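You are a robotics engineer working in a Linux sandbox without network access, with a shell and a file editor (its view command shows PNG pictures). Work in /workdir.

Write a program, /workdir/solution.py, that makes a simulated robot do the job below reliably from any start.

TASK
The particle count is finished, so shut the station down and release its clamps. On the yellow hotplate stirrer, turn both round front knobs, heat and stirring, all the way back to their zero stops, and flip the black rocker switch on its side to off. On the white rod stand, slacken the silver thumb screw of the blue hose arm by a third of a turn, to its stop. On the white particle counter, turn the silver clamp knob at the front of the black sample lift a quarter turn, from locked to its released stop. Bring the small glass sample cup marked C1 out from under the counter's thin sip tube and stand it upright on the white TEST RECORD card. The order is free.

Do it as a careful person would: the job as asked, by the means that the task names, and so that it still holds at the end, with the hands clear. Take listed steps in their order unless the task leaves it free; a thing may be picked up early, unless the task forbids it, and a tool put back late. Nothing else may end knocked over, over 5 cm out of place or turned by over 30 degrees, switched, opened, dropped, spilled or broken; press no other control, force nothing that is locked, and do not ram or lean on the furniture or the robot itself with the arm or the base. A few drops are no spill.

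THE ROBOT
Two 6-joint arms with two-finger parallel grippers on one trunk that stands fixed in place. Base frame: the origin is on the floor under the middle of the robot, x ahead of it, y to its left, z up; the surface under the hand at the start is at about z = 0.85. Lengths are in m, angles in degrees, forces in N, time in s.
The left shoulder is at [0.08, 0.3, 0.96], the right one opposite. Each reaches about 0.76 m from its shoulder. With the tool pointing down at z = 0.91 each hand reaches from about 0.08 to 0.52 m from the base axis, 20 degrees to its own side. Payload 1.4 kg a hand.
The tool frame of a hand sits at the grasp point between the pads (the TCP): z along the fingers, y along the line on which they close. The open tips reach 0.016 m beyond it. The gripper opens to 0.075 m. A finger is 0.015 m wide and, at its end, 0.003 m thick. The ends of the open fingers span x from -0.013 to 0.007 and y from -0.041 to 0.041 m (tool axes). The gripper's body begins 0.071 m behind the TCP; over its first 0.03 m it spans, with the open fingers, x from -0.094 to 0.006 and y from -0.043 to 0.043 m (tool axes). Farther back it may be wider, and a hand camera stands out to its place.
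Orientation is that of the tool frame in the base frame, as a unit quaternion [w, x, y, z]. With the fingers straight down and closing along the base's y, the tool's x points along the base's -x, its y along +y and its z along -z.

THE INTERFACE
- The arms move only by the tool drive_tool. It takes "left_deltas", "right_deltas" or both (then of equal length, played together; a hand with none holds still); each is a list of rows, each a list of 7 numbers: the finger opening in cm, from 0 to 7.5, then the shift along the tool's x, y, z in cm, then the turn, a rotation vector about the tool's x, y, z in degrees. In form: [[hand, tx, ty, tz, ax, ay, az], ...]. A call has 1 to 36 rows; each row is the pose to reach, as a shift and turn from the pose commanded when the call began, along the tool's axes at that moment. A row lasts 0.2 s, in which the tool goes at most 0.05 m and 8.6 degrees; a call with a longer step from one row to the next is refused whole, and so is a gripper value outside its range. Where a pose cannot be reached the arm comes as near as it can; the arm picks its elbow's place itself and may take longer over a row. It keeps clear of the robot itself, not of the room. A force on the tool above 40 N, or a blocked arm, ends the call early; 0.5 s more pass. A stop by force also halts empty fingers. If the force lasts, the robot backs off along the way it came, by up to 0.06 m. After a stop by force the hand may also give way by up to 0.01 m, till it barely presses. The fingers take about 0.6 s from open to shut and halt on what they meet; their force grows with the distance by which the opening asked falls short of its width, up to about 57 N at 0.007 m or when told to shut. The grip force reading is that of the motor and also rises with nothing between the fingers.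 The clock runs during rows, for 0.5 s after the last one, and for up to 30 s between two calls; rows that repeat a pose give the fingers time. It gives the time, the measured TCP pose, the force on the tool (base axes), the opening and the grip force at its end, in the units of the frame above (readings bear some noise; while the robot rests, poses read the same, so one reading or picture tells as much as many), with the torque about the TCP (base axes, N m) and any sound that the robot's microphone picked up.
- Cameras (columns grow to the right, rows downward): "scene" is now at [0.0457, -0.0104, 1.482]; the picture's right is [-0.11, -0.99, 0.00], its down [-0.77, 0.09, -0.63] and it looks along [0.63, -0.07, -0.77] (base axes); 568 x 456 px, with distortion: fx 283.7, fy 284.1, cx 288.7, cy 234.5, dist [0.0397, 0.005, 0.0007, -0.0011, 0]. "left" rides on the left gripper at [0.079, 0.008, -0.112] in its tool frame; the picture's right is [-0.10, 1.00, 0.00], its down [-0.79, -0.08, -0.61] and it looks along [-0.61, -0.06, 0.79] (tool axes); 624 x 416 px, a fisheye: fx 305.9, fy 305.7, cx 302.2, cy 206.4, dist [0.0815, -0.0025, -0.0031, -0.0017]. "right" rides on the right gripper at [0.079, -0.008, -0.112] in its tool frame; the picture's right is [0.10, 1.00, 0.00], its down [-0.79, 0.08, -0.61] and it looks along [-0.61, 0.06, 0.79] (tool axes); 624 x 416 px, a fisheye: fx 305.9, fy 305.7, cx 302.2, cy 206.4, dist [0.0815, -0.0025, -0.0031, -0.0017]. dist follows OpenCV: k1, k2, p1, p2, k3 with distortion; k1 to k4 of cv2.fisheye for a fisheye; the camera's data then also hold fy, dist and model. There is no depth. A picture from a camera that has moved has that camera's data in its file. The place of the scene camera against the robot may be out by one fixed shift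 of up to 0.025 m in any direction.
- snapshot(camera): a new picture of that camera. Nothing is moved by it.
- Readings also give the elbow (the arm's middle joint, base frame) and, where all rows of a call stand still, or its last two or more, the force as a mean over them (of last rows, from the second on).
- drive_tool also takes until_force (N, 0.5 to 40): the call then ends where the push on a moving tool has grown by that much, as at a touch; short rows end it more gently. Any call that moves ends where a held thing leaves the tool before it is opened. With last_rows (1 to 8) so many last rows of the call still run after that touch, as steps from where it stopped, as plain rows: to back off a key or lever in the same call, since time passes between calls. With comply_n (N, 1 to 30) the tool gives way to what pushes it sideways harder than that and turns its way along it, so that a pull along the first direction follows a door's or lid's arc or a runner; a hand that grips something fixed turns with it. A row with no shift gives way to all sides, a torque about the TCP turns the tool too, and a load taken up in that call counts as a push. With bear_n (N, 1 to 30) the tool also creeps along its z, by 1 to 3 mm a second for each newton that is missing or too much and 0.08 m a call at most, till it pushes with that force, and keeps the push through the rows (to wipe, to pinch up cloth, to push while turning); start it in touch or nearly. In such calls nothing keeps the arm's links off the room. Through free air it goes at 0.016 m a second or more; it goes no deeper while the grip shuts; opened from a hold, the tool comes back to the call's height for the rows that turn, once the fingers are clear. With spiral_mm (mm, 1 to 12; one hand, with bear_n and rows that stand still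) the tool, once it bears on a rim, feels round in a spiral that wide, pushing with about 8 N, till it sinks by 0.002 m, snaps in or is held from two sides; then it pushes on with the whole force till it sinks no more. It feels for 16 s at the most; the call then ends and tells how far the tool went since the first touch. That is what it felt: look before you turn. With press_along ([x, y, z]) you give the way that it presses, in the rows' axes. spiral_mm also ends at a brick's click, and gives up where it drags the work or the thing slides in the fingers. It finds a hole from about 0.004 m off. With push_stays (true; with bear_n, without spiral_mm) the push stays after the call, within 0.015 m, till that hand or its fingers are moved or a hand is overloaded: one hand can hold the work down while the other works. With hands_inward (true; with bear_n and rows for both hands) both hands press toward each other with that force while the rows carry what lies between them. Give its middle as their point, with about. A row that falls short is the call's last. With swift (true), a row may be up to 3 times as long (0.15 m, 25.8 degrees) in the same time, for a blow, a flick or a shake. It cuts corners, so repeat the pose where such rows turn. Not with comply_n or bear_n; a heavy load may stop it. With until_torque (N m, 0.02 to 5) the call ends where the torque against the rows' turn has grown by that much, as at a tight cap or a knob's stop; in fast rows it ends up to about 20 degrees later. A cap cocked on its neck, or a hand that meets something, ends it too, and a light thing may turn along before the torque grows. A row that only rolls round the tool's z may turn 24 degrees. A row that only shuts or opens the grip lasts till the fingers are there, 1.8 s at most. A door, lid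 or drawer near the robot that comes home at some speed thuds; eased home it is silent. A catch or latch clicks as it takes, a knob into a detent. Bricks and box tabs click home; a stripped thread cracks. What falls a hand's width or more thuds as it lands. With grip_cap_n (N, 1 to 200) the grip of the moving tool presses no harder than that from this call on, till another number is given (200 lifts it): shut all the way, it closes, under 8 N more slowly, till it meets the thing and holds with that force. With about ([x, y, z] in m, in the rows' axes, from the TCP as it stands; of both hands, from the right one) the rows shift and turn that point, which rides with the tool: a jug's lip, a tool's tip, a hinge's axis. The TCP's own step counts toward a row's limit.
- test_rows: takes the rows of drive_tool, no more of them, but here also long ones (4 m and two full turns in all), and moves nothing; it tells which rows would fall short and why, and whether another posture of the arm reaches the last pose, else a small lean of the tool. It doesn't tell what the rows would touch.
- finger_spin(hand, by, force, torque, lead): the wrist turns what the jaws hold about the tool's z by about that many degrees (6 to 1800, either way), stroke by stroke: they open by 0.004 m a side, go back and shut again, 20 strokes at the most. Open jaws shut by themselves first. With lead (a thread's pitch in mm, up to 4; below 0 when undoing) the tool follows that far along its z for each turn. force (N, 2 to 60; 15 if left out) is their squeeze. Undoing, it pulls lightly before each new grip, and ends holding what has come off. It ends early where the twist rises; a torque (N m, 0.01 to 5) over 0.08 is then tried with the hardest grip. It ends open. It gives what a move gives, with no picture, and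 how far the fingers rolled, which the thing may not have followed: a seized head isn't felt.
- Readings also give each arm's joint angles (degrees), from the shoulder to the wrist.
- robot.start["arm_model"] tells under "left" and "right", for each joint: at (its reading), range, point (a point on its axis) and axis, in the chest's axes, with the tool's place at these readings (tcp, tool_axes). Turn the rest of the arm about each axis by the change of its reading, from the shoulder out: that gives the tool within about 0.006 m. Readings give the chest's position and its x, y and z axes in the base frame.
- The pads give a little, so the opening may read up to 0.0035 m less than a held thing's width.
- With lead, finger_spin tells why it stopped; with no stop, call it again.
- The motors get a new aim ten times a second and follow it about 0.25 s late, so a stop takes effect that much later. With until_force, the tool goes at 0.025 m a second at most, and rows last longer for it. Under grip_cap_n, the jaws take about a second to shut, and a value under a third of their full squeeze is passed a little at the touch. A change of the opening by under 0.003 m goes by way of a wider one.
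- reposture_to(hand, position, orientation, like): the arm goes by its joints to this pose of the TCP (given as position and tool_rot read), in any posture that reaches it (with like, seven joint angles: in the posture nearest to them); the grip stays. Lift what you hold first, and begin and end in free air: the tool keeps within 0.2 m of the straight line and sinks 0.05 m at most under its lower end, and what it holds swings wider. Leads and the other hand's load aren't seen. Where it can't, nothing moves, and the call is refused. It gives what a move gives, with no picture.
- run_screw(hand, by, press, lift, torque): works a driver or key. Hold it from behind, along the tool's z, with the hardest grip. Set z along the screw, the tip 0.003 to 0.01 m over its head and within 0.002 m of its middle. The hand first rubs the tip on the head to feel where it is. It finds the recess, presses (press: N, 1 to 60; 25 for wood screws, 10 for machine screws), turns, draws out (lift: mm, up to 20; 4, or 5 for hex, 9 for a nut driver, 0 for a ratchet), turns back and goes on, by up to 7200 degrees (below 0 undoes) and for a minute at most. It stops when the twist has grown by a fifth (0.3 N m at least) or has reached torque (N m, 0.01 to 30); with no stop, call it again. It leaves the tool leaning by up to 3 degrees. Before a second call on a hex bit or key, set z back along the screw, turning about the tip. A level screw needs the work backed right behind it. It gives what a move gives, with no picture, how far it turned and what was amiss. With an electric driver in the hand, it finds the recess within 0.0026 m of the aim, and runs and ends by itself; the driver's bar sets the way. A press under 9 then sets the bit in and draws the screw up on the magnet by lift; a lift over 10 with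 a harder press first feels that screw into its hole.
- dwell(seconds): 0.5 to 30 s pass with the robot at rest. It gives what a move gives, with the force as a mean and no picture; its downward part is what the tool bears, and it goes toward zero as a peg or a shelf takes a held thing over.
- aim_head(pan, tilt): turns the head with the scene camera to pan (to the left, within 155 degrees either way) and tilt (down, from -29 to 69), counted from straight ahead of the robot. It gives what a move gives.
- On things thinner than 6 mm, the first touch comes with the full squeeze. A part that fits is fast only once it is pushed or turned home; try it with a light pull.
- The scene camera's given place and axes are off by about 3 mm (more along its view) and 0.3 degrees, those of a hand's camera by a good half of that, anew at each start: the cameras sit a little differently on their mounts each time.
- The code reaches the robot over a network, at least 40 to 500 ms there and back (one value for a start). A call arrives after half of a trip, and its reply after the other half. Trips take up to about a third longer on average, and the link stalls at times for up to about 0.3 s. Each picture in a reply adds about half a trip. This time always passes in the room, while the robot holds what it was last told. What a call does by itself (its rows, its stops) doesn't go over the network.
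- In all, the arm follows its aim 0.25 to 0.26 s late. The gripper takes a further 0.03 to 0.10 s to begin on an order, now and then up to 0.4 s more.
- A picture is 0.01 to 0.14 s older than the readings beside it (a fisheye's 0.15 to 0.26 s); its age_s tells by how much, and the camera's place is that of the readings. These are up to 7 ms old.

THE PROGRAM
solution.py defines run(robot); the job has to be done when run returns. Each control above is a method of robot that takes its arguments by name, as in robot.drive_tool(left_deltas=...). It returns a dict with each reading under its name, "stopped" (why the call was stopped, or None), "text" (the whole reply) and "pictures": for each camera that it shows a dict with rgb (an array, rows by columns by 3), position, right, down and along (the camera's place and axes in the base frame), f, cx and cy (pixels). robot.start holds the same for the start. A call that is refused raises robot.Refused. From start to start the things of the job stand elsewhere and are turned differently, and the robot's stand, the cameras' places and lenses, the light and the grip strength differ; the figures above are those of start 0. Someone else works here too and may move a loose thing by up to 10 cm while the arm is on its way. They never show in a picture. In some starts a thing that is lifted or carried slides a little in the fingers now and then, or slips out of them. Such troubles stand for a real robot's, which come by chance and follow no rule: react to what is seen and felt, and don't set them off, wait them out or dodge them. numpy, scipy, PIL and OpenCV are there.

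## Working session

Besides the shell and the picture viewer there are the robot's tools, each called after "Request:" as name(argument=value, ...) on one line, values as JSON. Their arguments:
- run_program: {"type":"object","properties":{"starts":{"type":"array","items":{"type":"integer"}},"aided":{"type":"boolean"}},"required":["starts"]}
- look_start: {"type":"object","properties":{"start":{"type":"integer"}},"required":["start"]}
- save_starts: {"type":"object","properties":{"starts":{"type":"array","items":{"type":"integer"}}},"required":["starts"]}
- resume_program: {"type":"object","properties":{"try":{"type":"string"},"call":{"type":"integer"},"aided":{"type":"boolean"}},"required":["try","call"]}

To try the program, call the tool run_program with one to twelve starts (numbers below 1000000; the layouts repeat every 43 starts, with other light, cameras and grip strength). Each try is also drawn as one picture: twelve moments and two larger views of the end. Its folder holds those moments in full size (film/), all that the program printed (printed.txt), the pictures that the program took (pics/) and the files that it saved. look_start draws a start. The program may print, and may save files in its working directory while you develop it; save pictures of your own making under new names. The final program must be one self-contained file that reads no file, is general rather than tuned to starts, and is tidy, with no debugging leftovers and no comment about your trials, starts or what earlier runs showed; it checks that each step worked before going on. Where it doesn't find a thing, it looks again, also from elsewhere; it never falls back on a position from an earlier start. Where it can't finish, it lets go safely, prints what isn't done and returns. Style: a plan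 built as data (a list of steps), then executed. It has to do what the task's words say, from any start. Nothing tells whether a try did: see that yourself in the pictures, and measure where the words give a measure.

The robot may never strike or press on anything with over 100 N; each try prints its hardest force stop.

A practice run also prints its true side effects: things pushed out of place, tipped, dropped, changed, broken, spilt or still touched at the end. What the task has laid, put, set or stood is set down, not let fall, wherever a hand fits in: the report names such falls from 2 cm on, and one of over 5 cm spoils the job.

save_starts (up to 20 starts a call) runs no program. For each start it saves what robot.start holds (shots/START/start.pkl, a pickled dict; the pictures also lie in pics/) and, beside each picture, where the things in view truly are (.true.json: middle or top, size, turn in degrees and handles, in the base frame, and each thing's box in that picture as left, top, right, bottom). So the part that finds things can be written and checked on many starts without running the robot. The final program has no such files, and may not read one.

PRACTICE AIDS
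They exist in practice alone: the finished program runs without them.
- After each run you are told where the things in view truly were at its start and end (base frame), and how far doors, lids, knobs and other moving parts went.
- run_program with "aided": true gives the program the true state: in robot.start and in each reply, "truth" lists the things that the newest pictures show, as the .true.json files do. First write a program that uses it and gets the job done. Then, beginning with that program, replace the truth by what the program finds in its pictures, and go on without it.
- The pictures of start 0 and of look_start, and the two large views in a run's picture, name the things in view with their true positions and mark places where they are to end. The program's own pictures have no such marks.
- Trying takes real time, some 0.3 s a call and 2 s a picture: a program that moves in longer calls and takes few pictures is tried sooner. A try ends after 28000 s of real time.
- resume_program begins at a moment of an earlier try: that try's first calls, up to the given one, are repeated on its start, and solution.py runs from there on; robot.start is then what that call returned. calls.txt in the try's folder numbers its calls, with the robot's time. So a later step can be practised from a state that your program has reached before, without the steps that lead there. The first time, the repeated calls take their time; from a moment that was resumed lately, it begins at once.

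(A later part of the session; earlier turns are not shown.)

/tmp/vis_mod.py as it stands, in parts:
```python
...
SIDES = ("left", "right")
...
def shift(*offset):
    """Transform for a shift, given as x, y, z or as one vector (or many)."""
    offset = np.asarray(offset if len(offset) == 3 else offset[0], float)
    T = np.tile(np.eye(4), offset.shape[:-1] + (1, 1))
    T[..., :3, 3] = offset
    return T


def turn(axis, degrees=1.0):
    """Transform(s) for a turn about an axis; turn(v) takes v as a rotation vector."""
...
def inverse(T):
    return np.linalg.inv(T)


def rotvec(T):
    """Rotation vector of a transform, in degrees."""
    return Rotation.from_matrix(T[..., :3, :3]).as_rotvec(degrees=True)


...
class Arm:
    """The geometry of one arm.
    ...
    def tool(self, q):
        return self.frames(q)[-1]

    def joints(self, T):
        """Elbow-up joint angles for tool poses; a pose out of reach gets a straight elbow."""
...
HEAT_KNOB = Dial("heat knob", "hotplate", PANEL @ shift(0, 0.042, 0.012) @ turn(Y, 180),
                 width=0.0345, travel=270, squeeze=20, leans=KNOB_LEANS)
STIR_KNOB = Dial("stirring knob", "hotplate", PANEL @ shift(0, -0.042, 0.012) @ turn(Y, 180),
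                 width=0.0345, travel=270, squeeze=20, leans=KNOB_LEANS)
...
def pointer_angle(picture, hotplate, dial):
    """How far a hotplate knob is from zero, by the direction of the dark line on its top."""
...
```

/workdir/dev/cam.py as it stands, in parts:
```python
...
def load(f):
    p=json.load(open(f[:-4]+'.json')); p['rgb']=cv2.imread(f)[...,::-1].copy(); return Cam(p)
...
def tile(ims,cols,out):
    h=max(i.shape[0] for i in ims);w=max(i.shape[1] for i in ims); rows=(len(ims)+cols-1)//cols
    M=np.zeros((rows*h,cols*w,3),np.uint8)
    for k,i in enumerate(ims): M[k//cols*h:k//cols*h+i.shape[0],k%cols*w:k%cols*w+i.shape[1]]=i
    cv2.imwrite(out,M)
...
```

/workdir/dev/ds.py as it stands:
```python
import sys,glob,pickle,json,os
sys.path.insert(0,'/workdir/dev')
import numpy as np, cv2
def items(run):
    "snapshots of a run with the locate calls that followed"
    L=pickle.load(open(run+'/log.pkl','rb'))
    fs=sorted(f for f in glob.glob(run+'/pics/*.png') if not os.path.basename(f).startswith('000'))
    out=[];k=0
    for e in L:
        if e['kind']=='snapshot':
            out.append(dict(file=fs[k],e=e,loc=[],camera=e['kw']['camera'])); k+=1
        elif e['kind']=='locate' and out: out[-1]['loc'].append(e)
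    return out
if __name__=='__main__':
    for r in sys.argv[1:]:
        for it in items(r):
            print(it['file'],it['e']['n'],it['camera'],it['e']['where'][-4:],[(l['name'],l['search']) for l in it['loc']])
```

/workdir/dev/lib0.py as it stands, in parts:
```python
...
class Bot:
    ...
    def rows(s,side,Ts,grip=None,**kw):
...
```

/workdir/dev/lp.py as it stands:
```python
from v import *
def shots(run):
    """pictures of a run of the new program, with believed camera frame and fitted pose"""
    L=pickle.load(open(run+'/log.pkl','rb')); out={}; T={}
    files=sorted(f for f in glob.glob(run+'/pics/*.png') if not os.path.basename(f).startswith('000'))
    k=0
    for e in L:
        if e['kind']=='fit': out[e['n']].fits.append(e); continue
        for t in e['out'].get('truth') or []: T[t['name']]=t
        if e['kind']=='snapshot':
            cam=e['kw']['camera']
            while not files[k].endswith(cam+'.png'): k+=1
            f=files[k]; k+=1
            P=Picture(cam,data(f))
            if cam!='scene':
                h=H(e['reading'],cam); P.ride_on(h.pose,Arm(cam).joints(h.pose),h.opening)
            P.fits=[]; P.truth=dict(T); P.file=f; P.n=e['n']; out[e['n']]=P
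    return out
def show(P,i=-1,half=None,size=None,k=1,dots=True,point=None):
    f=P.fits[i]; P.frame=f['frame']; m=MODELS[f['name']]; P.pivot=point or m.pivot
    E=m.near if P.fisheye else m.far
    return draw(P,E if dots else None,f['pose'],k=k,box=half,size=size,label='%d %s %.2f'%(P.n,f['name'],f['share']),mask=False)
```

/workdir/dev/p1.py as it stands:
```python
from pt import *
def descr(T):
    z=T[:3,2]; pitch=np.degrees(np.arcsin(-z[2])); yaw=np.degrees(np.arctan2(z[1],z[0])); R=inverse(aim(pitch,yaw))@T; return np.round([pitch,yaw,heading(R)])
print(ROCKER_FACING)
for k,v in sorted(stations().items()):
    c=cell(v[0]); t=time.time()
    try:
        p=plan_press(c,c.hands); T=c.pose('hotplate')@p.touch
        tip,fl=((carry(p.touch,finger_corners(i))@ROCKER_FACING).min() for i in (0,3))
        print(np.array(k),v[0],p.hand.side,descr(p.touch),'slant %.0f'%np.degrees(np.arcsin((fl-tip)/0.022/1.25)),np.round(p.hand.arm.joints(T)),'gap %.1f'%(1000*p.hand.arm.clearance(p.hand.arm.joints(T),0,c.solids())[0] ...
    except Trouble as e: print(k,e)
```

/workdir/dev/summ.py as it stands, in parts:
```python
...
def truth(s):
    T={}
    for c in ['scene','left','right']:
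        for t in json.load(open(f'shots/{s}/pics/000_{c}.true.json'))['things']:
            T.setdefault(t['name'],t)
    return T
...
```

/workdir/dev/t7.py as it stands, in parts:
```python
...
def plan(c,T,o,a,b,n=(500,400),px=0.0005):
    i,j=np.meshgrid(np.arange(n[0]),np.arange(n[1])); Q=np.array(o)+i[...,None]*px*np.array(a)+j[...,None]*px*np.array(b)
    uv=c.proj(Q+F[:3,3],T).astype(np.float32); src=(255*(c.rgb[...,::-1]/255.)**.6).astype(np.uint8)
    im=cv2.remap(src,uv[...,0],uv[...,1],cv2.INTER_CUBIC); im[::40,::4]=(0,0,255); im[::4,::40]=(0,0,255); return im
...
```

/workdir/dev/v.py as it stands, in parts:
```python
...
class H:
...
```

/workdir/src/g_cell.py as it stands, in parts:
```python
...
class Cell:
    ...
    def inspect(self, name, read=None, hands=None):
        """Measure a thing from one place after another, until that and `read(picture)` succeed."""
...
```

```bash
cd /workdir && cat src/d4_read.py; cat dev/v.py | head -60; grep -n "FIT\|TROUBLE" runs/022_start206/printed.txt | head -24 | cut -c1-150
```

```text
# ---------------------------------------------------------------- reading pictures

# For each device: the hues of a striking part, where that part is, and its area in view.
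LANDMARKS = {"hotplate": ((38, 68), (0.035, 0, 0.045), 0.022),
             "stand": ((12, 38), (0.025, 0.145, 0.324), 0.0003),
             "counter": ((42, 75), (-0.016, -0.004, 0.294), 0.0006)}


def landmark_guesses(picture, name):
    """For each patch in a head picture that may be a device's landmark: poses for the device."""
    (low, high), point, area = LANDMARKS[name]
    hue, saturation, value = cv2.split(cv2.cvtColor(picture.rgb / 255, cv2.COLOR_RGB2HSV))
    mask = picture.free * ((low < hue) & (hue < high) & (saturation > 0.45) & (value > 0.35))
    _, _, stats, centres = cv2.connectedComponentsWithStats(mask)
    places = picture.at_height(centres[1:], BENCH_Z + point[2])
    depths = carry(inverse(picture.frame), places)[:, 2]
    misfits = np.abs(np.log(stats[1:, cv2.CC_STAT_AREA] * (depths / picture.focal[0]) ** 2 / area))
    misfits[(depths < 0) | (np.hypot(*places.T[:2]) > 1.2)] = np.inf
    return [shift(places[k]) @ turn(Z, np.degrees(np.arctan2(places[k, 1], places[k, 0]))
                                    + np.arange(-72, 73, 9)) @ shift(-np.array(point))
            for k in np.argsort(misfits)[:3] if misfits[k] < 2]


def brightness(picture, frame, points):
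    """Brightness of the picture at points given in `frame`; None unless they are in plain view."""
    pixels = picture.project(carry(frame, points))
    if picture.shows(pixels).mean() > 0.97:
        return picture.sample(picture.rgb[..., :2].mean(-1), pixels)


def pointer_angle(picture, hotplate, dial):
    """How far a hotplate knob is from zero, by the direction of the dark line on its top."""
    points = np.transpose(grid(*[np.linspace(-0.015, 0.015, 76)] * 2))
    points = points[np.hypot(*points.T) < 0.0145]
    top = hotplate @ dial.frame @ shift(0, 0, -0.0067) @ turn(Y, 180)
    light = brightness(picture, top, np.c_[points, np.zeros(len(points))])
    if light is None:
        raise Trouble(f"the {dial.name} is hidden")
    dark = 1 - light / np.median(light)
    weights = np.maximum(dark - 0.55 * dark.max(), 0)
    middle = np.average(points, axis=0, weights=weights + 1e-12)
    variances, axes = np.linalg.eigh(np.cov(points.T, aweights=weights + 1e-12))
    way = axes[:, 1] * np.sign(axes[:, 1] @ middle)
    if dark.max() < 0.15 or variances[0] > 0.3 * variances[1] or way @ unit(middle) < 0.95:
        raise Trouble(f"the pointer of the {dial.name} cannot be made out")
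    way += unit(middle)
    return 135 - np.degrees(np.arctan2(way[1], way[0]))


def displays_lit(picture, hotplate):
    """Whether the hotplate's displays show figures."""
    (low, high), (inner, outer) = DISPLAY
    x, y = grid(np.linspace(low + 0.004, high - 0.004, 12), np.linspace(inner + 0.004, outer - 0.004, 48))
    lights = [brightness(picture, hotplate @ PANEL, np.c_[x, sign * y, 0 * x]) for sign in (1, -1)]
    contrasts = [1 - np.percentile(light, 4) / np.percentile(light, 70)
                 for light in lights if light is not None]
    if not contrasts:
        raise Trouble("the displays are hidden")
    return max(contrasts) > 0.25


def star_angle(picture, counter, expected):
    """The turn of the clamp knob; of those that look alike, the nearest to the expected one."""
    angles = expected + np.arange(-36, 36, 2)
    supports = np.array([agreement(picture, star_edges(angle), counter)[0] for angle in angles])
    phase = np.angle(np.sum(supports ** 3 * np.exp(1j * np.radians(5 * (angles - expected)))))
    return expected + np.degrees(phase) / 5


import sys,os,time,types,json,pickle,glob
sys.path.insert(0,'/workdir/dev')
src=''.join(open('/workdir/src/'+f).read() for f in sorted(os.listdir('/workdir/src')) if f[0] in 'abcd' and f.endswith('.py'))
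open('/tmp/vis_mod.py','w').write(src); sys.path.insert(0,'/tmp')
from vis_mod import *
from ds import items
np.set_printoptions(precision=4,suppress=True,linewidth=190)
class H:
    def __init__(s,r,side):
        w,x,y,z=r[side+'_tool_rot']; s.pose=shift(r[side+'_position'])@turn(Rotation.from_quat([x,y,z,w]).as_rotvec(degrees=True)); s.opening=r[side+'_opening']; s.side=side
def data(f):
    p=json.load(open(f[:-4]+'.json')); p['rgb']=cv2.imread(f)[...,::-1].copy(); return p
def pic(it):
    h=H(it['e']['reading'],it['camera']) if it['camera']!='scene' else None
    P=Picture(it['camera'],data(it['file']))
    if h: P.ride_on(h.pose,Arm(h.side).joints(h.pose),h.opening)
    P.hand=h; P.file=it['file']; return P
def find(run,name):
    return [it for it in items('runs/'+run) if name in it['file']][0]
def draw(P,edges,pose,k=2,box=None,label='',gamma=0.8,mask=True,size=None):
    px,left,off,st,w=P.match(edges,pose,2.0) if edges is not None else (np.zeros((0,2)),)*5
    if box is None: box=(0,0,*P.size)
    elif isinstance(box,(int,float)):
        c=P.project(carry(pose,[P.pivot]))[0]; box=(int(c[0]-box),int(c[1]-box),int(c[0]+box),int(c[1]+box))
    u0,v0,u1,v1=box
    if size: k=size/(u1-u0)
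    M=np.array([[k,0,-k*u0+(k-1)/2],[0,k,-k*v0+(k-1)/2]],float)
    im=(255*(P.rgb[...,::-1]/255.)**gamma).astype(np.uint8)
    if mask:
        b=cv2.morphologyEx(P.free,cv2.MORPH_GRADIENT,np.ones((2,2),np.uint8))>0; im[b]=(255,0,255)
    im=cv2.warpAffine(im,M,(int(round((u1-u0)*k)),int(round((v1-v0)*k))),flags=cv2.INTER_CUBIC)
    for p,o,s,ww in zip(px,off,st,w):
        if ww>0:
            good=s*np.exp(-.5*o*o)>0.4
            cv2.circle(im,tuple(int(a) for a in np.round((M[:,:2]@p+M[:,2])*4)),5 if k>1.2 else 3,(0,200,0) if good else (0,0,255),-1,cv2.LINE_AA,2)
    cv2.putText(im,label,(3,12),0,0.42,(255,255,255),3); cv2.putText(im,label,(3,12),0,0.42,(200,0,0),1)
    return im
def tile(ims,cols,out='view/a.png'):
    h=max(i.shape[0] for i in ims);w=max(i.shape[1] for i in ims); rows=(len(ims)+cols-1)//cols
    M=np.zeros((rows*h,cols*w,3),np.uint8)
    for k,i in enumerate(ims): M[k//cols*h:k//cols*h+i.shape[0],k%cols*w:k%cols*w+i.shape[1]]=i
    cv2.imwrite(out,M)
def plan(P,T,xs,ys,px=0.00025,g=0.01,gamma=0.7):
    "orthographic picture of the plane z=0 of T: x to the right, y up"
    x,y=np.meshgrid(np.arange(xs[0],xs[1],px),np.arange(ys[1],ys[0],-px))
    uv=P.project(carry(T,np.stack([x,y,0*x],-1))).astype(np.float32)
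    im=cv2.remap((255*(P.rgb[...,::-1]/255.)**gamma).astype(np.uint8),uv[...,0],uv[...,1],cv2.INTER_CUBIC)
    if g:
        for gx in np.arange(np.ceil(xs[0]/g),xs[1]/g)*g:
            i=int(round((gx-xs[0])/px)); cv2.putText(im,'%d'%round(gx*1000),(i-9,10),0,0.33,(0,0,255),1)
            for gy in np.arange(np.ceil(ys[0]/g),ys[1]/g)*g:
                j=int(round((ys[1]-gy)/px)); cv2.drawMarker(im,(i,j),(255,0,0),cv2.MARKER_CROSS,4,1)
        for gy in np.arange(np.ceil(ys[0]/g),ys[1]/g)*g:
            j=int(round((ys[1]-gy)/px)); cv2.putText(im,'%d'%round(gy*1000),(0,j+4),0,0.33,(0,0,255),1)
    return im
5:  6   FIT scene hotplate ok 0.56 110 m2 0.7 step [ 8.3 -0.7  8.8 -0.  -0.1  1.3] n 17 1.1s
6:  6   FIT scene hotplate ok 0.55 109 m2 0.3 step [ 2.1  0.1  7.2  0.  -0.1  0.8] n 1 0.3s
7:  6   FIT scene stand ok 0.60 134 m2 0.4 step [ 9.8  3.8 -0.  -0.  -0.  -0.4] n 17 0.3s
8:  6   FIT scene stand ok 0.64 144 m2 0.9 step [ 8.3 -2.9 -4.8  0.   0.1  2.6] n 1 0.2s
9:  6   FIT scene counter ok 0.51 179 m2 1.7 step [ 9.4 -5.6 -1.6  0.1  0.  -4. ] n 17 0.4s
10:  6   FIT scene counter ok 0.51 179 m2 0.2 step [ 0.3 -0.2 -1.8  0.1  0.  -0.1] n 1 0.3s
12:  9   FIT right hotplate ok 0.62 122 m2 2.2 step [ 4.8 -4.8  0.1  3.5 -0.3 -2.6] n 1 0.9s
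13:  9   TROUBLE the pointer of the heat knob cannot be made out @ zero_knob>inspect>pointer>pointer_angle
16: 13   FIT left hotplate ok 0.59 115 m2 1.3 step [ 4.1  0.8  3.   2.6 -0.4 -2. ] n 1 0.8s
17: 13   TROUBLE the pointer of the heat knob cannot be made out @ zero_knob>inspect>pointer>pointer_angle
20: 17   FIT right hotplate ok 0.62 113 m2 0.4 step [-0.   1.  -0.7  0.1  0.   0.1] n 1 0.5s
21: 17   TROUBLE the pointer of the heat knob cannot be made out @ zero_knob>inspect>pointer>pointer_angle
24: 21   FIT left hotplate ok 0.62 117 m2 0.3 step [-0.5 -0.7 -0.2  0.1 -0.  -0.2] n 1 0.6s
28: 24   FIT left hotplate ok 0.41  88 m2 3.2 step [ 3.   2.3  2.7  0.2 -1.2 -0.2] n 1 0.6s
30: 27   FIT left hotplate ok 0.43  85 m2 0.7 step [-0.7  0.   0.1 -0.1 -0.1 -0.4] n 1 0.6s
39: 37   FIT left hotplate ok 0.59 116 m2 3.4 step [ 1.   3.2 -0.2  0.1  0.1  0.5] n 1 0.6s
40: 37   TROUBLE the pointer of the heat knob cannot be made out @ zero_knob>inspect>pointer>pointer_angle
42: 40   FIT left hotplate ok 0.60 114 m2 1.8 step [-1.  -2.  -0.9 -0.2  0.2 -0.3] n 1 0.6s
46: 43   FIT left hotplate ok 0.45  82 m2 2.2 step [ 0.5  2.3 -0.9  0.1 -0.1  0.4] n 1 0.6s
48: 46   FIT left hotplate ok 0.32  44 m2 0.6 step [ 0.3  0.9 -0.6  0.   0.   0.1] n 1 0.6s
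57: 56   FIT left hotplate ok 0.61 119 m2 1.2 step [ 0.6  1.6 -0.3  0.1  0.1  0.3] n 1 0.8s
58: 56   TROUBLE the pointer of the heat knob cannot be made out @ zero_knob>inspect>pointer>pointer_angle
60: 59   FIT left hotplate ok 0.60 113 m2 1.9 step [-0.8 -2.1 -0.5 -0.2  0.1 -0.3] n 1 1.0s
63: 62   FIT left hotplate ok 0.59 116 m2 1.9 step [ 1.1  1.9  0.5  0.1 -0.   0.3] n 1 0.6s
```

```bash
cd /workdir && sed -n 1,150p src/d1_fit.py
```

```text
# ---------------------------------------------------------------- fitting edge models to pictures

LIGHT, WARMTH = 0, 1
DIRECTIONS = 16
EDGE = np.dtype([("point", float, 3), ("along", float, 3), ("facing", float, (2, 3)),
                 ("radius", float), ("channel", int), ("sign", int), ("weight", float)])


def edge(corners, channel=LIGHT, sign=0, facing=(), radius=0.0, step=0.005, weight=1.0,
         frame=np.eye(4)):
    """Samples along a line of corners.

    `sign` tells whether the channel is higher (1) or lower (-1) on its left, or either (0).
    It shows only from the side of each `facing` direction. With a radius, it is the
    right-hand outline of a rod along that line.
    """
    corners = carry(frame, corners)
    lengths = np.r_[0, np.cumsum(np.linalg.norm(np.diff(corners, axis=0), axis=1))]
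    count = max(round(lengths[-1] / step), 1)
    marks = (np.arange(count) + 0.5) * lengths[-1] / count
    samples = np.zeros(count, EDGE)
    samples["point"] = np.transpose([np.interp(marks, lengths, axis) for axis in corners.T])
    samples["along"] = unit(np.diff(corners, axis=0))[np.searchsorted(lengths, marks) - 1]
    samples["facing"][:, :len(facing)] = unit(np.reshape(facing, (-1, 3))) @ frame[:3, :3].T
    for name, value in dict(radius=radius, channel=channel, sign=sign, weight=weight).items():
        samples[name] = value
    return samples


def rod(corners, radius, *arguments, **options):
    """Both outlines of a rod, or of a thin line; their left is the inside."""
    return np.r_[edge(corners, *arguments, radius=radius, **options),
                 edge(corners[::-1], *arguments, radius=radius, **options)]


def ring(radius, z=0.0, start=0.0, end=360.0):
    """Corners of an anticlockwise arc about the z axis; the radius may vary along it."""
    angles = np.radians(np.linspace(start, end, 121))
    return np.c_[radius * np.cos(angles), radius * np.sin(angles), np.full(121, z)]


def rectangle(xs, ys, z=0.0):
    return [(xs[i], ys[j], z) for i, j in ((0, 0), (1, 0), (1, 1), (0, 1), (0, 0))]


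class Picture:
    """A camera picture with its lens and its edges; `free` marks where no arm is in the way.

    `frame` is the camera's pose: first as reported, later as it is believed to be.
    """

    def __init__(self, camera, data):
        axes = Rotation.from_matrix(np.c_[data["right"], data["down"], data["along"]])
        self.camera = camera
        self.frame = self.reported = shift(data["position"]) @ turn(axes.as_rotvec(degrees=True))
        self.focal = float(data["f"]), float(data["fy"])
        self.centre = float(data["cx"]), float(data["cy"])
        self.fisheye = data["model"] == "fisheye"
        self.lens = [float(k) for k in data["dist"][:4 if self.fisheye else 2]]
        self.slack = 4 if self.fisheye else 2
        self.rgb = np.asarray(data["rgb"], np.float32)
        self.size = np.array(self.rgb.shape[1::-1])
        total = self.rgb.sum(-1)
        self.channels = [np.sqrt(total / 3 + 20),
                         4 * (self.rgb[..., 0] - self.rgb[..., 2]) / (total + 60)]
        self.slopes = np.array([
            [cv2.Sobel(cv2.GaussianBlur(channel, (0, 0), 0.7), -1, *order, scale=1 / 8)
             for order in ((1, 0), (0, 1))] for channel in self.channels])
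        self.free = np.pad(np.ones(self.size[::-1] - 6, np.uint8), 3)
        self.joints = self.mount = None

    def ride_on(self, tool, joints, opening):
        """Note the hand that carries the camera, and hide its fingers."""
        self.joints, self.mount = joints, inverse(tool) @ self.frame
        parts = [[(x, sign * (opening / 2 + y), z) for z, back, front, thickness in FINGER
                  for x in (back, front) for y in (0, thickness)]
                 + [(0.016, sign * (opening / 2 + 0.025), -0.068)] for sign in (-1, 1)]
        parts.append(list(product((0.01, -0.01), (-0.048, 0, 0.048), (-0.066, -0.11))))
        for part in parts:
            outline = cv2.convexHull(self.project(carry(tool, part)).astype(np.int32))
            cv2.fillConvexPoly(self.free, outline, 0)
        self.free = cv2.erode(self.free, np.ones((9, 9), np.uint8))

    def hide_balls(self, centres, radii):
        depths = carry(inverse(self.frame), centres)[:, 2]
        for pixel, depth, radius in zip(self.project(centres), depths, radii):
            if depth > 0.1:
                cv2.circle(self.free, tuple(map(int, pixel)), int(self.focal[0] * radius / depth), 0, -1)

    def through_lens(self, points):
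        """Pixels of points given in the camera's frame."""
        x, y, z = np.moveaxis(points, -1, 0)
        out = np.sqrt(x * x + y * y) + 1e-9
        ideal = np.arctan2(out, z) if self.fisheye else out / np.maximum(z, 0.01)
        squared, bend = np.minimum(ideal, 1.6) ** 2, 0
        for k in self.lens[::-1]:
            bend = (bend + k) * squared
        scale = ideal * (1 + bend) / out
        return np.stack([x * scale * self.focal[0] + self.centre[0],
                         y * scale * self.focal[1] + self.centre[1]], -1)

    def project(self, points):
        return self.through_lens(carry(inverse(self.frame), points))

    def at_height(self, pixels, z):
        """The points at height z that lie behind these pixels of the head camera."""
        flat = (np.asarray(pixels, float) - self.centre) / self.focal
        straight = flat
        for _ in range(5):
            squared = (straight ** 2).sum(-1, keepdims=True)
            straight = flat / (1 + squared * (self.lens[0] + squared * self.lens[1]))
        rays = np.c_[straight, np.ones(len(straight))] @ self.frame[:3, :3].T
        return self.frame[:3, 3] + rays * (z - self.frame[2, 3]) / rays[:, 2:]

    def cells(self, pixels):
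        """Flat indices of the nearest pixels; those outside the picture land on its border."""
        u, v = (np.clip(pixels[..., k] + 0.5, 0, int(self.size[k]) - 1).astype(np.int32) for k in (0, 1))
        return v * self.size[0] + u

    def shows(self, pixels):
        return self.free.ravel()[self.cells(pixels)] > 0

    def sample(self, image, pixels):
        return map_coordinates(image, [pixels[..., 1], pixels[..., 0]], order=1, mode="nearest")

    def trace(self, edges, poses):
        """For each pose: the edge points in the camera's frame, their left in the picture,
        and whether they face the camera."""
        T = inverse(self.frame) @ poses
        sight = edges["point"] - inverse(T)[..., None, :3, 3]
        distance = np.linalg.norm(sight, axis=-1, keepdims=True)
        right = np.cross(sight, edges["along"])
        off_axis = np.linalg.norm(right, axis=-1, keepdims=True)
        radius = edges["radius"][:, None]
        radius = np.hypot(radius, (radius > 0) * distance * 0.8 / self.focal[0])
        points = edges["point"] + right * radius / np.sqrt(
            np.maximum(off_axis ** 2 - radius ** 2, 1e-6))
        ahead = carry(T, points + 0.001 * edges["along"])
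        points = carry(T, points)
        left = unit(self.through_lens(ahead) - self.through_lens(points))[..., ::-1] * [1, -1]
        facing = np.einsum("...nj,nkj->...nk", sight / distance, edges["facing"])
        seen = ((facing <= -0.08 * np.abs(edges["facing"]).max(-1)).all(-1)
                & (off_axis > 0.25 * distance)[..., 0])
        return points, left, seen

    @cached_property
    def nearby_edges(self):
        """By channel, signedness and direction: how much more of an edge lies near each
        pixel than lies about there anyway."""
        def above_chance(near):
```

```bash
cd /workdir && cat > dev/pk.py <<'EOF'
from lp import *
import sys
ims=[]
for run,ns in [('runs/022_start206',[9,13,17,21,37,40,56]),('runs/022_start186',[9,28,31]),('runs/022_start199',[9,12]),('runs/019_start107',[9,12])]:
    S=shots(run)
    for n in ns:
        P=S[n]; f=P.fits[-1]; P.frame=f['frame']
        top=f['pose']@HEAT_KNOB.frame@shift(0,0,-0.0067)@turn(Y,180)
        im=plan(P,top,(-0.025,0.025),(-0.025,0.025),px=0.0002,g=0,gamma=1)
        cv2.circle(im,(125,125),int(0.0145/0.0002),(0,0,255),1)
        try: a='%.0f'%pointer_angle(P,f['pose'],HEAT_KNOB)
        except Trouble as t: a='x'
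        cv2.putText(im,'%s %d %s'%(run[-3:],n,a),(3,12),0,0.45,(255,0,0),1); ims.append(im)
tile(ims,5)
EOF
python dev/pk.py
```

```text
(no output)
```

View /workdir/view/a.png

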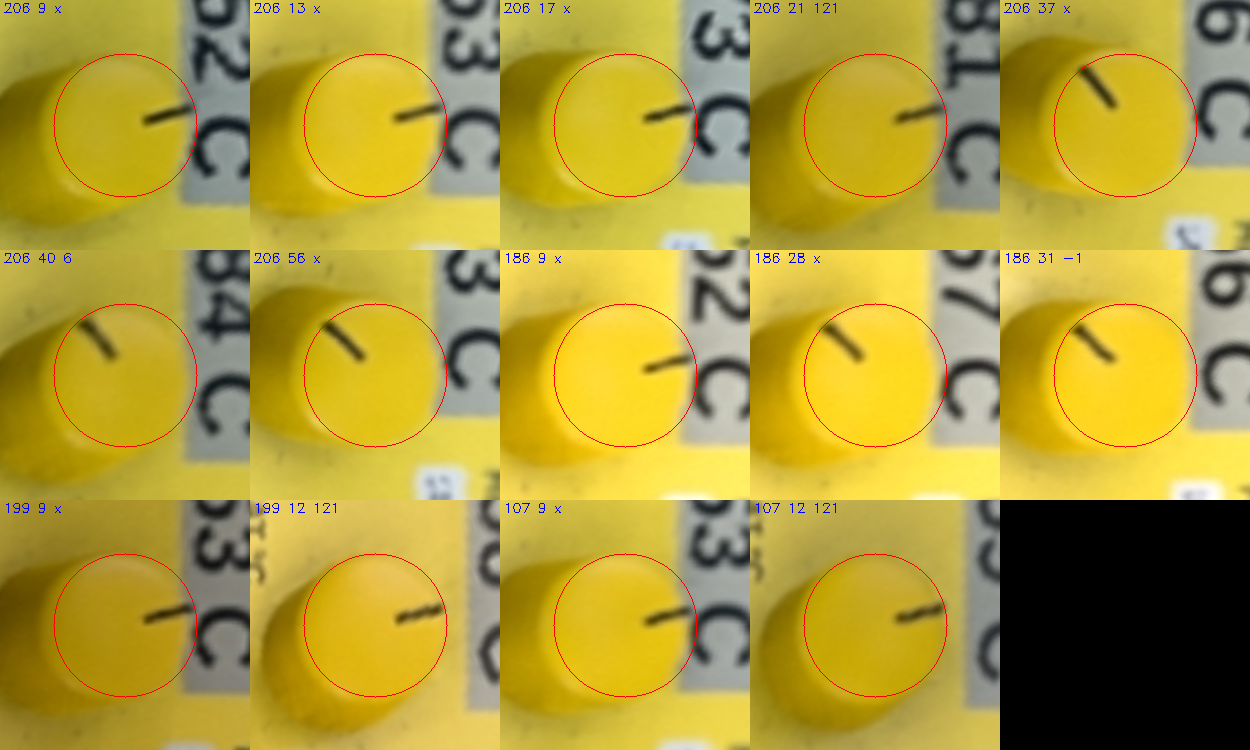

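```bash
cd /workdir && cat > dev/pk2.py <<'EOF'
from lp import *
import inspect, vis_mod
D=[]
for run in sorted(glob.glob('runs/01[89]_*')+glob.glob('runs/02[2-9]_*')):
    if not os.path.exists(run+'/log.pkl'): continue
    L={e['n']:e for e in pickle.load(open(run+'/log.pkl','rb')) if e['kind']=='snapshot'}
    for n,P in shots(run).items():
        if P.fisheye and P.fits and P.fits[-1]['name']=='hotplate' and P.fits[-1]['ok'] and 'inspect' in L[n]['where']:
            f=P.fits[-1]; P.frame=f['frame']
            for d in (HEAT_KNOB,STIR_KNOB):
                if d.name in P.truth: D.append((run[-6:],n,P,f['pose'],d,P.truth[d.name]['now']))
print(len(D))
src=inspect.getsource(pointer_angle)
for z,r in [(0.0067,0.0145),(0.0067,0.012),(0.006,0.012),(0.005,0.012),(0.005,0.013),(0.004,0.012),(0.0055,0.0115)]:
    exec(src.replace('0.0067',str(z)).replace('0.0145',str(r)),vis_mod.__dict__)
    E=[];bad=[]
    for run,n,P,pose,d,t in D:
        try: E.append(vis_mod.pointer_angle(P,pose,d)-t)
        except Trouble as e: bad.append((run,n,d.name[0],str(e)[-6:]))
    E=np.array(E); print(z,r,'mean %.2f sd %.2f max %.1f'%(E.mean(),E.std(),np.abs(E).max()),len(bad),bad[:4])
EOF
python dev/pk2.py
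```

```text
206
0.0067 0.0145 mean -0.62 sd 1.43 max 9.1 21 [('art107', 9, 'h', 'de out'), ('art120', 9, 'h', 'de out'), ('art120', 30, 'h', 'de out'), ('art120', 50, 'h', 'de out')]
0.0067 0.012 mean -0.25 sd 1.32 max 4.3 0 []
0.006 0.012 mean 0.50 sd 1.33 max 3.9 0 []
0.005 0.012 mean 1.54 sd 1.70 max 5.7 0 []
0.005 0.013 mean 1.26 sd 1.47 max 4.4 0 []
0.004 0.012 mean 2.46 sd 2.18 max 7.8 5 [('art120', 33, 'h', 'de out'), ('art206', 40, 'h', 'de out'), ('art206', 59, 'h', 'de out'), ('art206', 80, 'h', 'de out')]
0.0055 0.0115 mean 1.24 sd 1.61 max 5.3 0 []
```

```bash
cd /workdir && for r in 173:48:81 179:54:74 199:59:67; do IFS=: read a b c <<< "$r"; echo == $a; awk -v b=$b -v c=$c '$1+0>=b && $1+0<=c' runs/022_start$a/printed.txt | sed 's/  */ /g' | cut -c1-150; done; python dev/p1.py
```

```text
== 173
 49 FIT right hotplate BAD 0.00 0 m2 0.0 step [-0. 0. -0. 0. -0. 0.] n 1 0.6s
 50 102.0 r switch_off>press_switch>settle>glide lag [ 0.8 -1.2 0.6] rot [0.5 0.2 0.5] el 38 op 0.6 F [8.3, -0.4, 0.2] z 0.9163
 51 103.8 r switch_off>press_switch>settle>glide lag [-0.3 0. -2.8] rot [-0.4 0.1 -0.6] el 29 op 0.6 F [8.7, 0.0, -0.6] z 0.9030
 53 108.8 r switch_off>press_switch lag [14.4 26.9 0.5] rot [ 0.2 -4.7 0.1] el 31 op 0.7 F [-5.3, 4.9, 0.1] z 0.9004
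 54 111.2 r switch_off>press_switch lag [0.4 0.8 7.1] rot [ 0.5 -0.7 0.8] el 31 op 0.6 F [-13.6, -0.3, 2.5] z 0.9070
 55 113.1 r switch_off>press_switch>glide lag [-3.3 -0.6 -2.8] rot [-0.3 -0.5 -0.3] el 49 op 0.6 F [-6.0, -1.1, -3.4] z 0.9280
 55 RES press_switch False 0.8s
 56 119.2 r switch_off>inspect>go_to>travel lag [-0.6 2.8 6.6] rot [-0.5 -1.1 0.6] el 78 op 74.8 F [5.4, -0.9, 2.4] z 0.9990
 58 FIT right hotplate ok 0.57 111 m2 1.5 step [-1.6 -1.4 -0.5 -0. 0.2 -0.3] n 1 0.7s
 58 RES displays_lit False 0.0s
 58 RES plan_press right [ 0.94 -0.21 -0.26] 0.0s
 59 127.0 r switch_off>press_switch>go_to>travel lag [-0.3 -2.3 -7.9] rot [-0.6 0.1 -0.8] el 45 op 0.0 F [-6.2, 0.8, 1.6] z 0.9228
 61 FIT right hotplate BAD 0.00 0 m2 0.0 step [ 0. -0. 0. -0. 0. -0.] n 1 0.5s
 62 130.1 r switch_off>press_switch>settle>glide lag [ 2.8 -1.1 11. ] rot [0.6 0.2 1.2] el 35 op 0.0 F [0.8, 0.0, 1.3] z 0.9268
 64 132.9 r switch_off>press_switch>settle>glide lag [ 1.2 1.7 -1.2] rot [ 0.5 -0.1 0. ] el 29 op 0.0 F [3.2, 0.0, 0.8] z 0.9046
 66 138.2 r switch_off>press_switch lag [12.2 25.7 -6.4] rot [-0.6 -3.8 -0.8] el 29 op 0.0 F [-6.8, 4.9, -0.3] z 0.8926
 67 140.6 r switch_off>press_switch lag [1.6 1.6 0.6] rot [-0.2 -0.8 0.3] el 28 op 0.0 F [-2.9, -0.7, 0.3] z 0.8996
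 68 142.4 r switch_off>press_switch>glide lag [-2.9 -0.1 -7.2] rot [-0.6 -0.5 -0.8] el 48 op 0.0 F [-7.4, -0.3, -3.2] z 0.9236
 68 RES press_switch False 0.7s
 69 148.5 r switch_off>inspect>go_to>travel lag [1.4 0.3 6.1] rot [-0.3 -1.2 0.8] el 77 op 74.7 F [3.8, -0.3, 0.1] z 0.9984
 71 FIT right hotplate ok 0.58 112 m2 1.0 step [-1.1 -1.2 -0.4 -0. 0.1 -0.2] n 1 0.6s
 71 RES displays_lit False 0.0s
 71 RES plan_press right [ 0.94 -0.21 -0.26] 0.0s
 72 156.2 r switch_off>press_switch>go_to>travel lag [-0.6 1.1 0.4] rot [-0.2 -0.3 -0. ] el 46 op 0.0 F [0.2, -0.1, 2.1] z 0.9312
 74 FIT right hotplate BAD 0.00 0 m2 0.0 step [ 0. -0. 0. -0. 0. -0.] n 1 0.7s
 75 159.7 r switch_off>press_switch>settle>glide lag [-2.5 -1.3 -1.4] rot [-0.4 0.4 -0.2] el 39 op 0.0 F [-8.1, 2.4, 2.1] z 0.9144
 76 161.3 r switch_off>press_switch>settle>glide lag [3. 2. 0.5] rot [ 0.2 -0.2 0.1] el 24 op 0.0 F [3.9, 0.1, 2.0] z 0.9063
 78 166.8 r switch_off>press_switch lag [21.8 32.7 8.1] rot [ 1.2 -5.2 0.6] el 25 op 0.0 F [8.2, 6.0, -1.3] z 0.9081
 79 169.2 r switch_off>press_switch lag [ 1.8 -0.3 5.1] rot [ 0.2 -0.7 0.4] el 29 op 0.0 F [-14.7, 0.1, 1.8] z 0.9051
 80 171.1 r switch_off>press_switch>glide lag [-2.4 -0.6 0.4] rot [-0.3 -0. -0.5] el 47 op 0.0 F [-0.5, -1.3, -3.9] z 0.9312
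 80 RES press_switch True 0.9s
 81 177.2 r switch_off>inspect>go_to>travel lag [ 1. -0.4 2.3] rot [-0.4 -0.7 0.7] el 77 op 74.9 F [4.6, -0.3, 1.5] z 0.9945
== 179
 55 FIT left hotplate ok 0.39 33 m2 0.1 step [-0.3 -0.1 -0.3 0. -0. -0.1] n 1 0.5s
 56 103.1 l switch_off>press_switch>settle>glide lag [-0.6 -2. 2.5] rot [0.2 0.5 0.5] el 76 op 0.2 F [-6.1, -1.1, -0.1] z 0.9208
 57 104.7 l switch_off>press_switch>settle>glide lag [ 0. 0.1 -0.3] rot [-0. 0.3 0.1] el 68 op 0.2 F [-6.6, -0.7, 0.9] z 0.9080
 59 109.7 l switch_off>press_switch lag [ 7.8 19.8 -4. ] rot [-0.2 -4. -0.7] el 69 op 0.2 F [2.2, 3.5, -0.1] z 0.9032
 60 111.9 l switch_off>press_switch lag [ 0.8 0.8 -0.7] rot [-0.1 -0.5 -0.2] el 68 op 0.2 F [5.0, 0.7, -0.3] z 0.9065
 61 113.7 l switch_off>press_switch>glide lag [-0.3 -0. -1.1] rot [-0.2 -0.2 -0.6] el 86 op 0.2 F [4.3, 0.4, -1.7] z 0.9322
 61 RES press_switch False 0.8s
 62 118.7 l switch_off>inspect>go_to>travel lag [-1.6 -0.9 1.4] rot [ 0.2 -0.2 0.1] el 75 op 74.1 F [5.3, -1.9, 0.6] z 0.9952
 64 FIT left hotplate ok 0.60 117 m2 0.1 step [ 0.2 -0.3 0.5 -0. -0.1 0. ] n 1 0.6s
 64 RES displays_lit False 0.0s
 64 RES plan_press left [ 0.61 -0.61 -0.5 ] 0.1s
 65 125.4 l switch_off>press_switch>go_to>travel lag [0.3 2.9 0.4] rot [ 0. -0.2 -0.1] el 86 op 6.9 F [0.5, 0.8, 3.0] z 0.9338
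 67 FIT left hotplate ok 0.39 33 m2 0.1 step [-0.1 0.5 -0.2 0.1 -0.1 -0. ] n 1 0.8s
 68 128.8 l switch_off>press_switch>settle>glide lag [-0.3 -2.8 -0.1] rot [0.3 0.3 0.6] el 77 op 0.0 F [-5.8, -1.4, 1.6] z 0.9182
 69 130.4 l switch_off>press_switch>settle>glide lag [ 0.1 0.2 -0.2] rot [-0.1 0.2 -0.2] el 68 op 0.0 F [-6.5, -0.7, 0.5] z 0.9081
 71 135.8 l switch_off>press_switch lag [11.8 22.6 0.8] rot [ 0.3 -4.5 0.2] el 68 op 0.0 F [2.4, 4.3, 0.7] z 0.9082
 72 138.2 l switch_off>press_switch lag [ 2.6 -0.6 1.6] rot [ 0.2 -0.6 0.3] el 68 op 0.0 F [0.9, 0.0, 0.2] z 0.9090
 73 140.0 l switch_off>press_switch>glide lag [ 0.4 -0.2 -1.4] rot [-0.2 -0.7 -0.2] el 87 op 0.0 F [5.5, 1.1, -1.2] z 0.9320
 73 RES press_switch True 1.1s
 74 145.1 l switch_off>inspect>go_to>travel lag [-2.6 0.2 0.4] rot [0.6 0.3 0.3] el 75 op 75.0 F [-0.1, 0.6, -2.2] z 0.9943
== 199
 60 FIT left hotplate ok 0.37 32 m2 2.5 step [-1.3 -0.8 1.9 -0.1 -0.3 -0.7] n 1 0.8s
 61 128.4 l switch_off>press_switch>settle>glide lag [-0.2 1. 0.1] rot [0.2 0.1 0.1] el 65 op 0.0 F [-6.4, 0.2, 2.0] z 0.9175
 62 130.2 l switch_off>press_switch>settle>glide lag [ 0.8 -0.8 -1.3] rot [0.1 0.1 0.2] el 53 op 0.0 F [-0.7, 0.0, -0.3] z 0.9061
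 64 135.6 l switch_off>press_switch lag [ 8.7 25.5 -5. ] rot [-0. -3.7 -0.9] el 53 op 0.0 F [-5.0, 4.6, -0.6] z 0.9037
 65 138.0 l switch_off>press_switch lag [ 2. 0.3 -0.4] rot [ 0. -0.5 -0.1] el 52 op 0.0 F [3.4, 0.7, 1.0] z 0.9081
 66 140.0 l switch_off>press_switch>glide lag [ 0.3 1.2 -5. ] rot [-0.4 -0.3 -0.7] el 79 op 0.0 F [6.9, 0.6, -0.9] z 0.9275
 66 RES press_switch True 1.1s
 67 145.5 l switch_off>inspect>go_to>travel lag [-2.5 -1.2 -0.3] rot [ 0.2 -0.2 0.2] el 48 op 74.6 F [-5.5, 4.3, -2.4] z 0.9929
[0.225 0.974 0.   ]
[ 0.503 -0.727] 1 right [  15.  -15. -100.] slant -2 [ -7.  78.  36.  -1.  48. -83.] gap 4.2 0.0s
[ 0.62  -0.208] 2 left [  30.  -45. -100.] slant 19 [-11.  46.  85.  -7.  27. -83.] gap 4.0 0.4s
[ 0.62  -0.008] 11 left [  30.  -45. -100.] slant 19 [ 12.  48.  80.   8.  45. -65.] gap 4.0 0.2s
[0.62  0.092] 4 left [  30.  -45. -100.] slant 19 [ 23.  57.  61.  27.  52. -53.] gap 4.0 0.2s
[ 0.67  -0.358] 8 left [  20.  -40. -100.] slant 18 [-25.  67.  56. -12.  11. -96.] gap 4.1 0.1s
[ 0.67  -0.058] 7 left [  30.  -45. -100.] slant 19 [  6.  57.  62.  11.  40. -71.] gap 4.0 0.2s
[ 0.67  -0.008] 0 left [  30.  -45. -100.] slant 19 [ 11.  60.  56.  18.  44. -66.] gap 4.0 0.1s
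[0.67  0.142] 24 left [  25.  -32. -100.] slant 12 [ 25.  63.  55.  11.  48. -69.] gap 4.1 0.1s
[0.67  0.242] 29 left [  15.  -28. -100.] slant 8 [ 34.  75.  41.   1.  56. -77.] gap 4.2 0.0s
[ 0.72  -0.108] 27 left [  25.  -37. -100.] slant 15 [ -0.  64.  56.  -0.  31. -84.] gap 4.0 0.1s
[ 0.72  -0.058] 3 left [  25.  -37. -100.] slant 15 [  5.  65.  53.   3.  35. -81.] gap 4.0 0.1s
[ 0.72  -0.008] 9 left [  25.  -35. -100.] slant 14 [  9.  65.  53.   4.  37. -79.] gap 4.1 0.1s
[0.72  0.042] 13 left [  25.  -30. -100.] slant 10 [ 14.  64.  55.   3.  36. -80.] gap 4.1 0.1s
[0.72  0.092] 19 left [  15.  -30. -100.] slant 10 [ 19.  69.  56. -13.  44. -85.] gap 4.2 0.1s
[ 0.77  -0.158] 34 left [  15.  -28. -100.] slant 8 [ -7.  75.  45. -14.  17. -95.] gap 4.2 0.1s
[ 0.77  -0.058] 14 left [  15.  -28. -100.] slant 8 [  3.  73.  47. -14.  27. -92.] gap 4.2 0.0s
[ 0.77  -0.008] 10 left [  15.  -28. -100.] slant 8 [  8.  75.  43. -11.  31. -91.] gap 4.2 0.1s
[0.77  0.042] 5 left [  15.  -25. -100.] slant 6 [ 12.  76.  41.  -9.  33. -90.] gap 4.2 0.0s
```

```bash
cd /workdir && sed -i 's/points = points\[np.hypot(\*points.T) < 0.0145\]/points = points[np.hypot(*points.T) < 0.012]/; s/np.linspace(-0.015, 0.015, 76)/np.linspace(-0.012, 0.012, 61)/' src/d4_read.py && cat > dev/kp.py <<'EOF'
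from v import *
for run in ['runs/022_start179','runs/022_start173','runs/022_start206']:
  L=[e for e in pickle.load(open(run+'/log.pkl','rb')) if e['kind']=='drive_tool']
  for side in SIDES:
    A=Arm(side); cmd=None; D=[];Tq=[]
    for e in L:
        o=e['out']; h=H(o,side); rows=e['kw'].get(side+'_deltas')
        if cmd is None: cmd=h.pose.copy(); continue
        if rows is None: continue
        r=np.array(rows[-1]); cmd=cmd@shift(r[1:4]/100)@turn(r[4:])
        q=A.joints(h.pose); T=A.tool(q+0.01*np.eye(6))
        J=np.c_[(T[:,:3,3]-h.pose[:3,3]),np.radians(rotvec(T@inverse(h.pose)))]/np.radians(0.01)
        D.append(np.r_[q-A.joints(cmd)]); Tq.append(J@np.r_[o[side+'_wrist_force'],o[side+'_ft_torque']])
    D=np.array(D);Tq=np.array(Tq)
    if len(D)>20: print(run,side,len(D),'deg/Nm',np.round([np.polyfit(Tq[:,i],D[:,i],1)[0] for i in range(6)],2),'corr',np.round([np.corrcoef(Tq[:,i],D[:,i])[0,1] for i in range(6)],2),'sd',np.round(D.std(0),2))
EOF
python dev/kp.py
```

```text
runs/022_start179 left 48 deg/Nm [ 0.31  0.26  0.17 -0.03  0.95  1.08] corr [ 0.57  0.26  0.52 -0.06  0.54  0.31] sd [0.42 0.67 0.4  0.4  0.67 0.49]
runs/022_start179 right 95 deg/Nm [ 0.14  0.28  0.47 -0.29  0.29  6.22] corr [ 0.29  0.37  0.74 -0.25  0.24  0.7 ] sd [0.16 0.49 0.55 0.58 0.26 0.98]
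runs/022_start173 right 126 deg/Nm [ 0.37  0.39  0.42 -0.21 -0.12  3.54] corr [ 0.69  0.44  0.57 -0.2  -0.12  0.56] sd [0.48 0.7  0.77 0.77 0.48 0.82]
runs/022_start206 left 37 deg/Nm [ 0.22 -0.09  0.26  0.05  0.29  1.15] corr [ 0.45 -0.08  0.61  0.09  0.22  0.39] sd [0.34 0.66 0.48 0.51 0.5  0.56]
runs/022_start206 right 126 deg/Nm [ 0.06  0.27  0.28 -0.18  0.22  4.24] corr [ 0.17  0.41  0.63 -0.24  0.14  0.74] sd [0.17 0.61 0.54 0.68 0.45 0.98]
```

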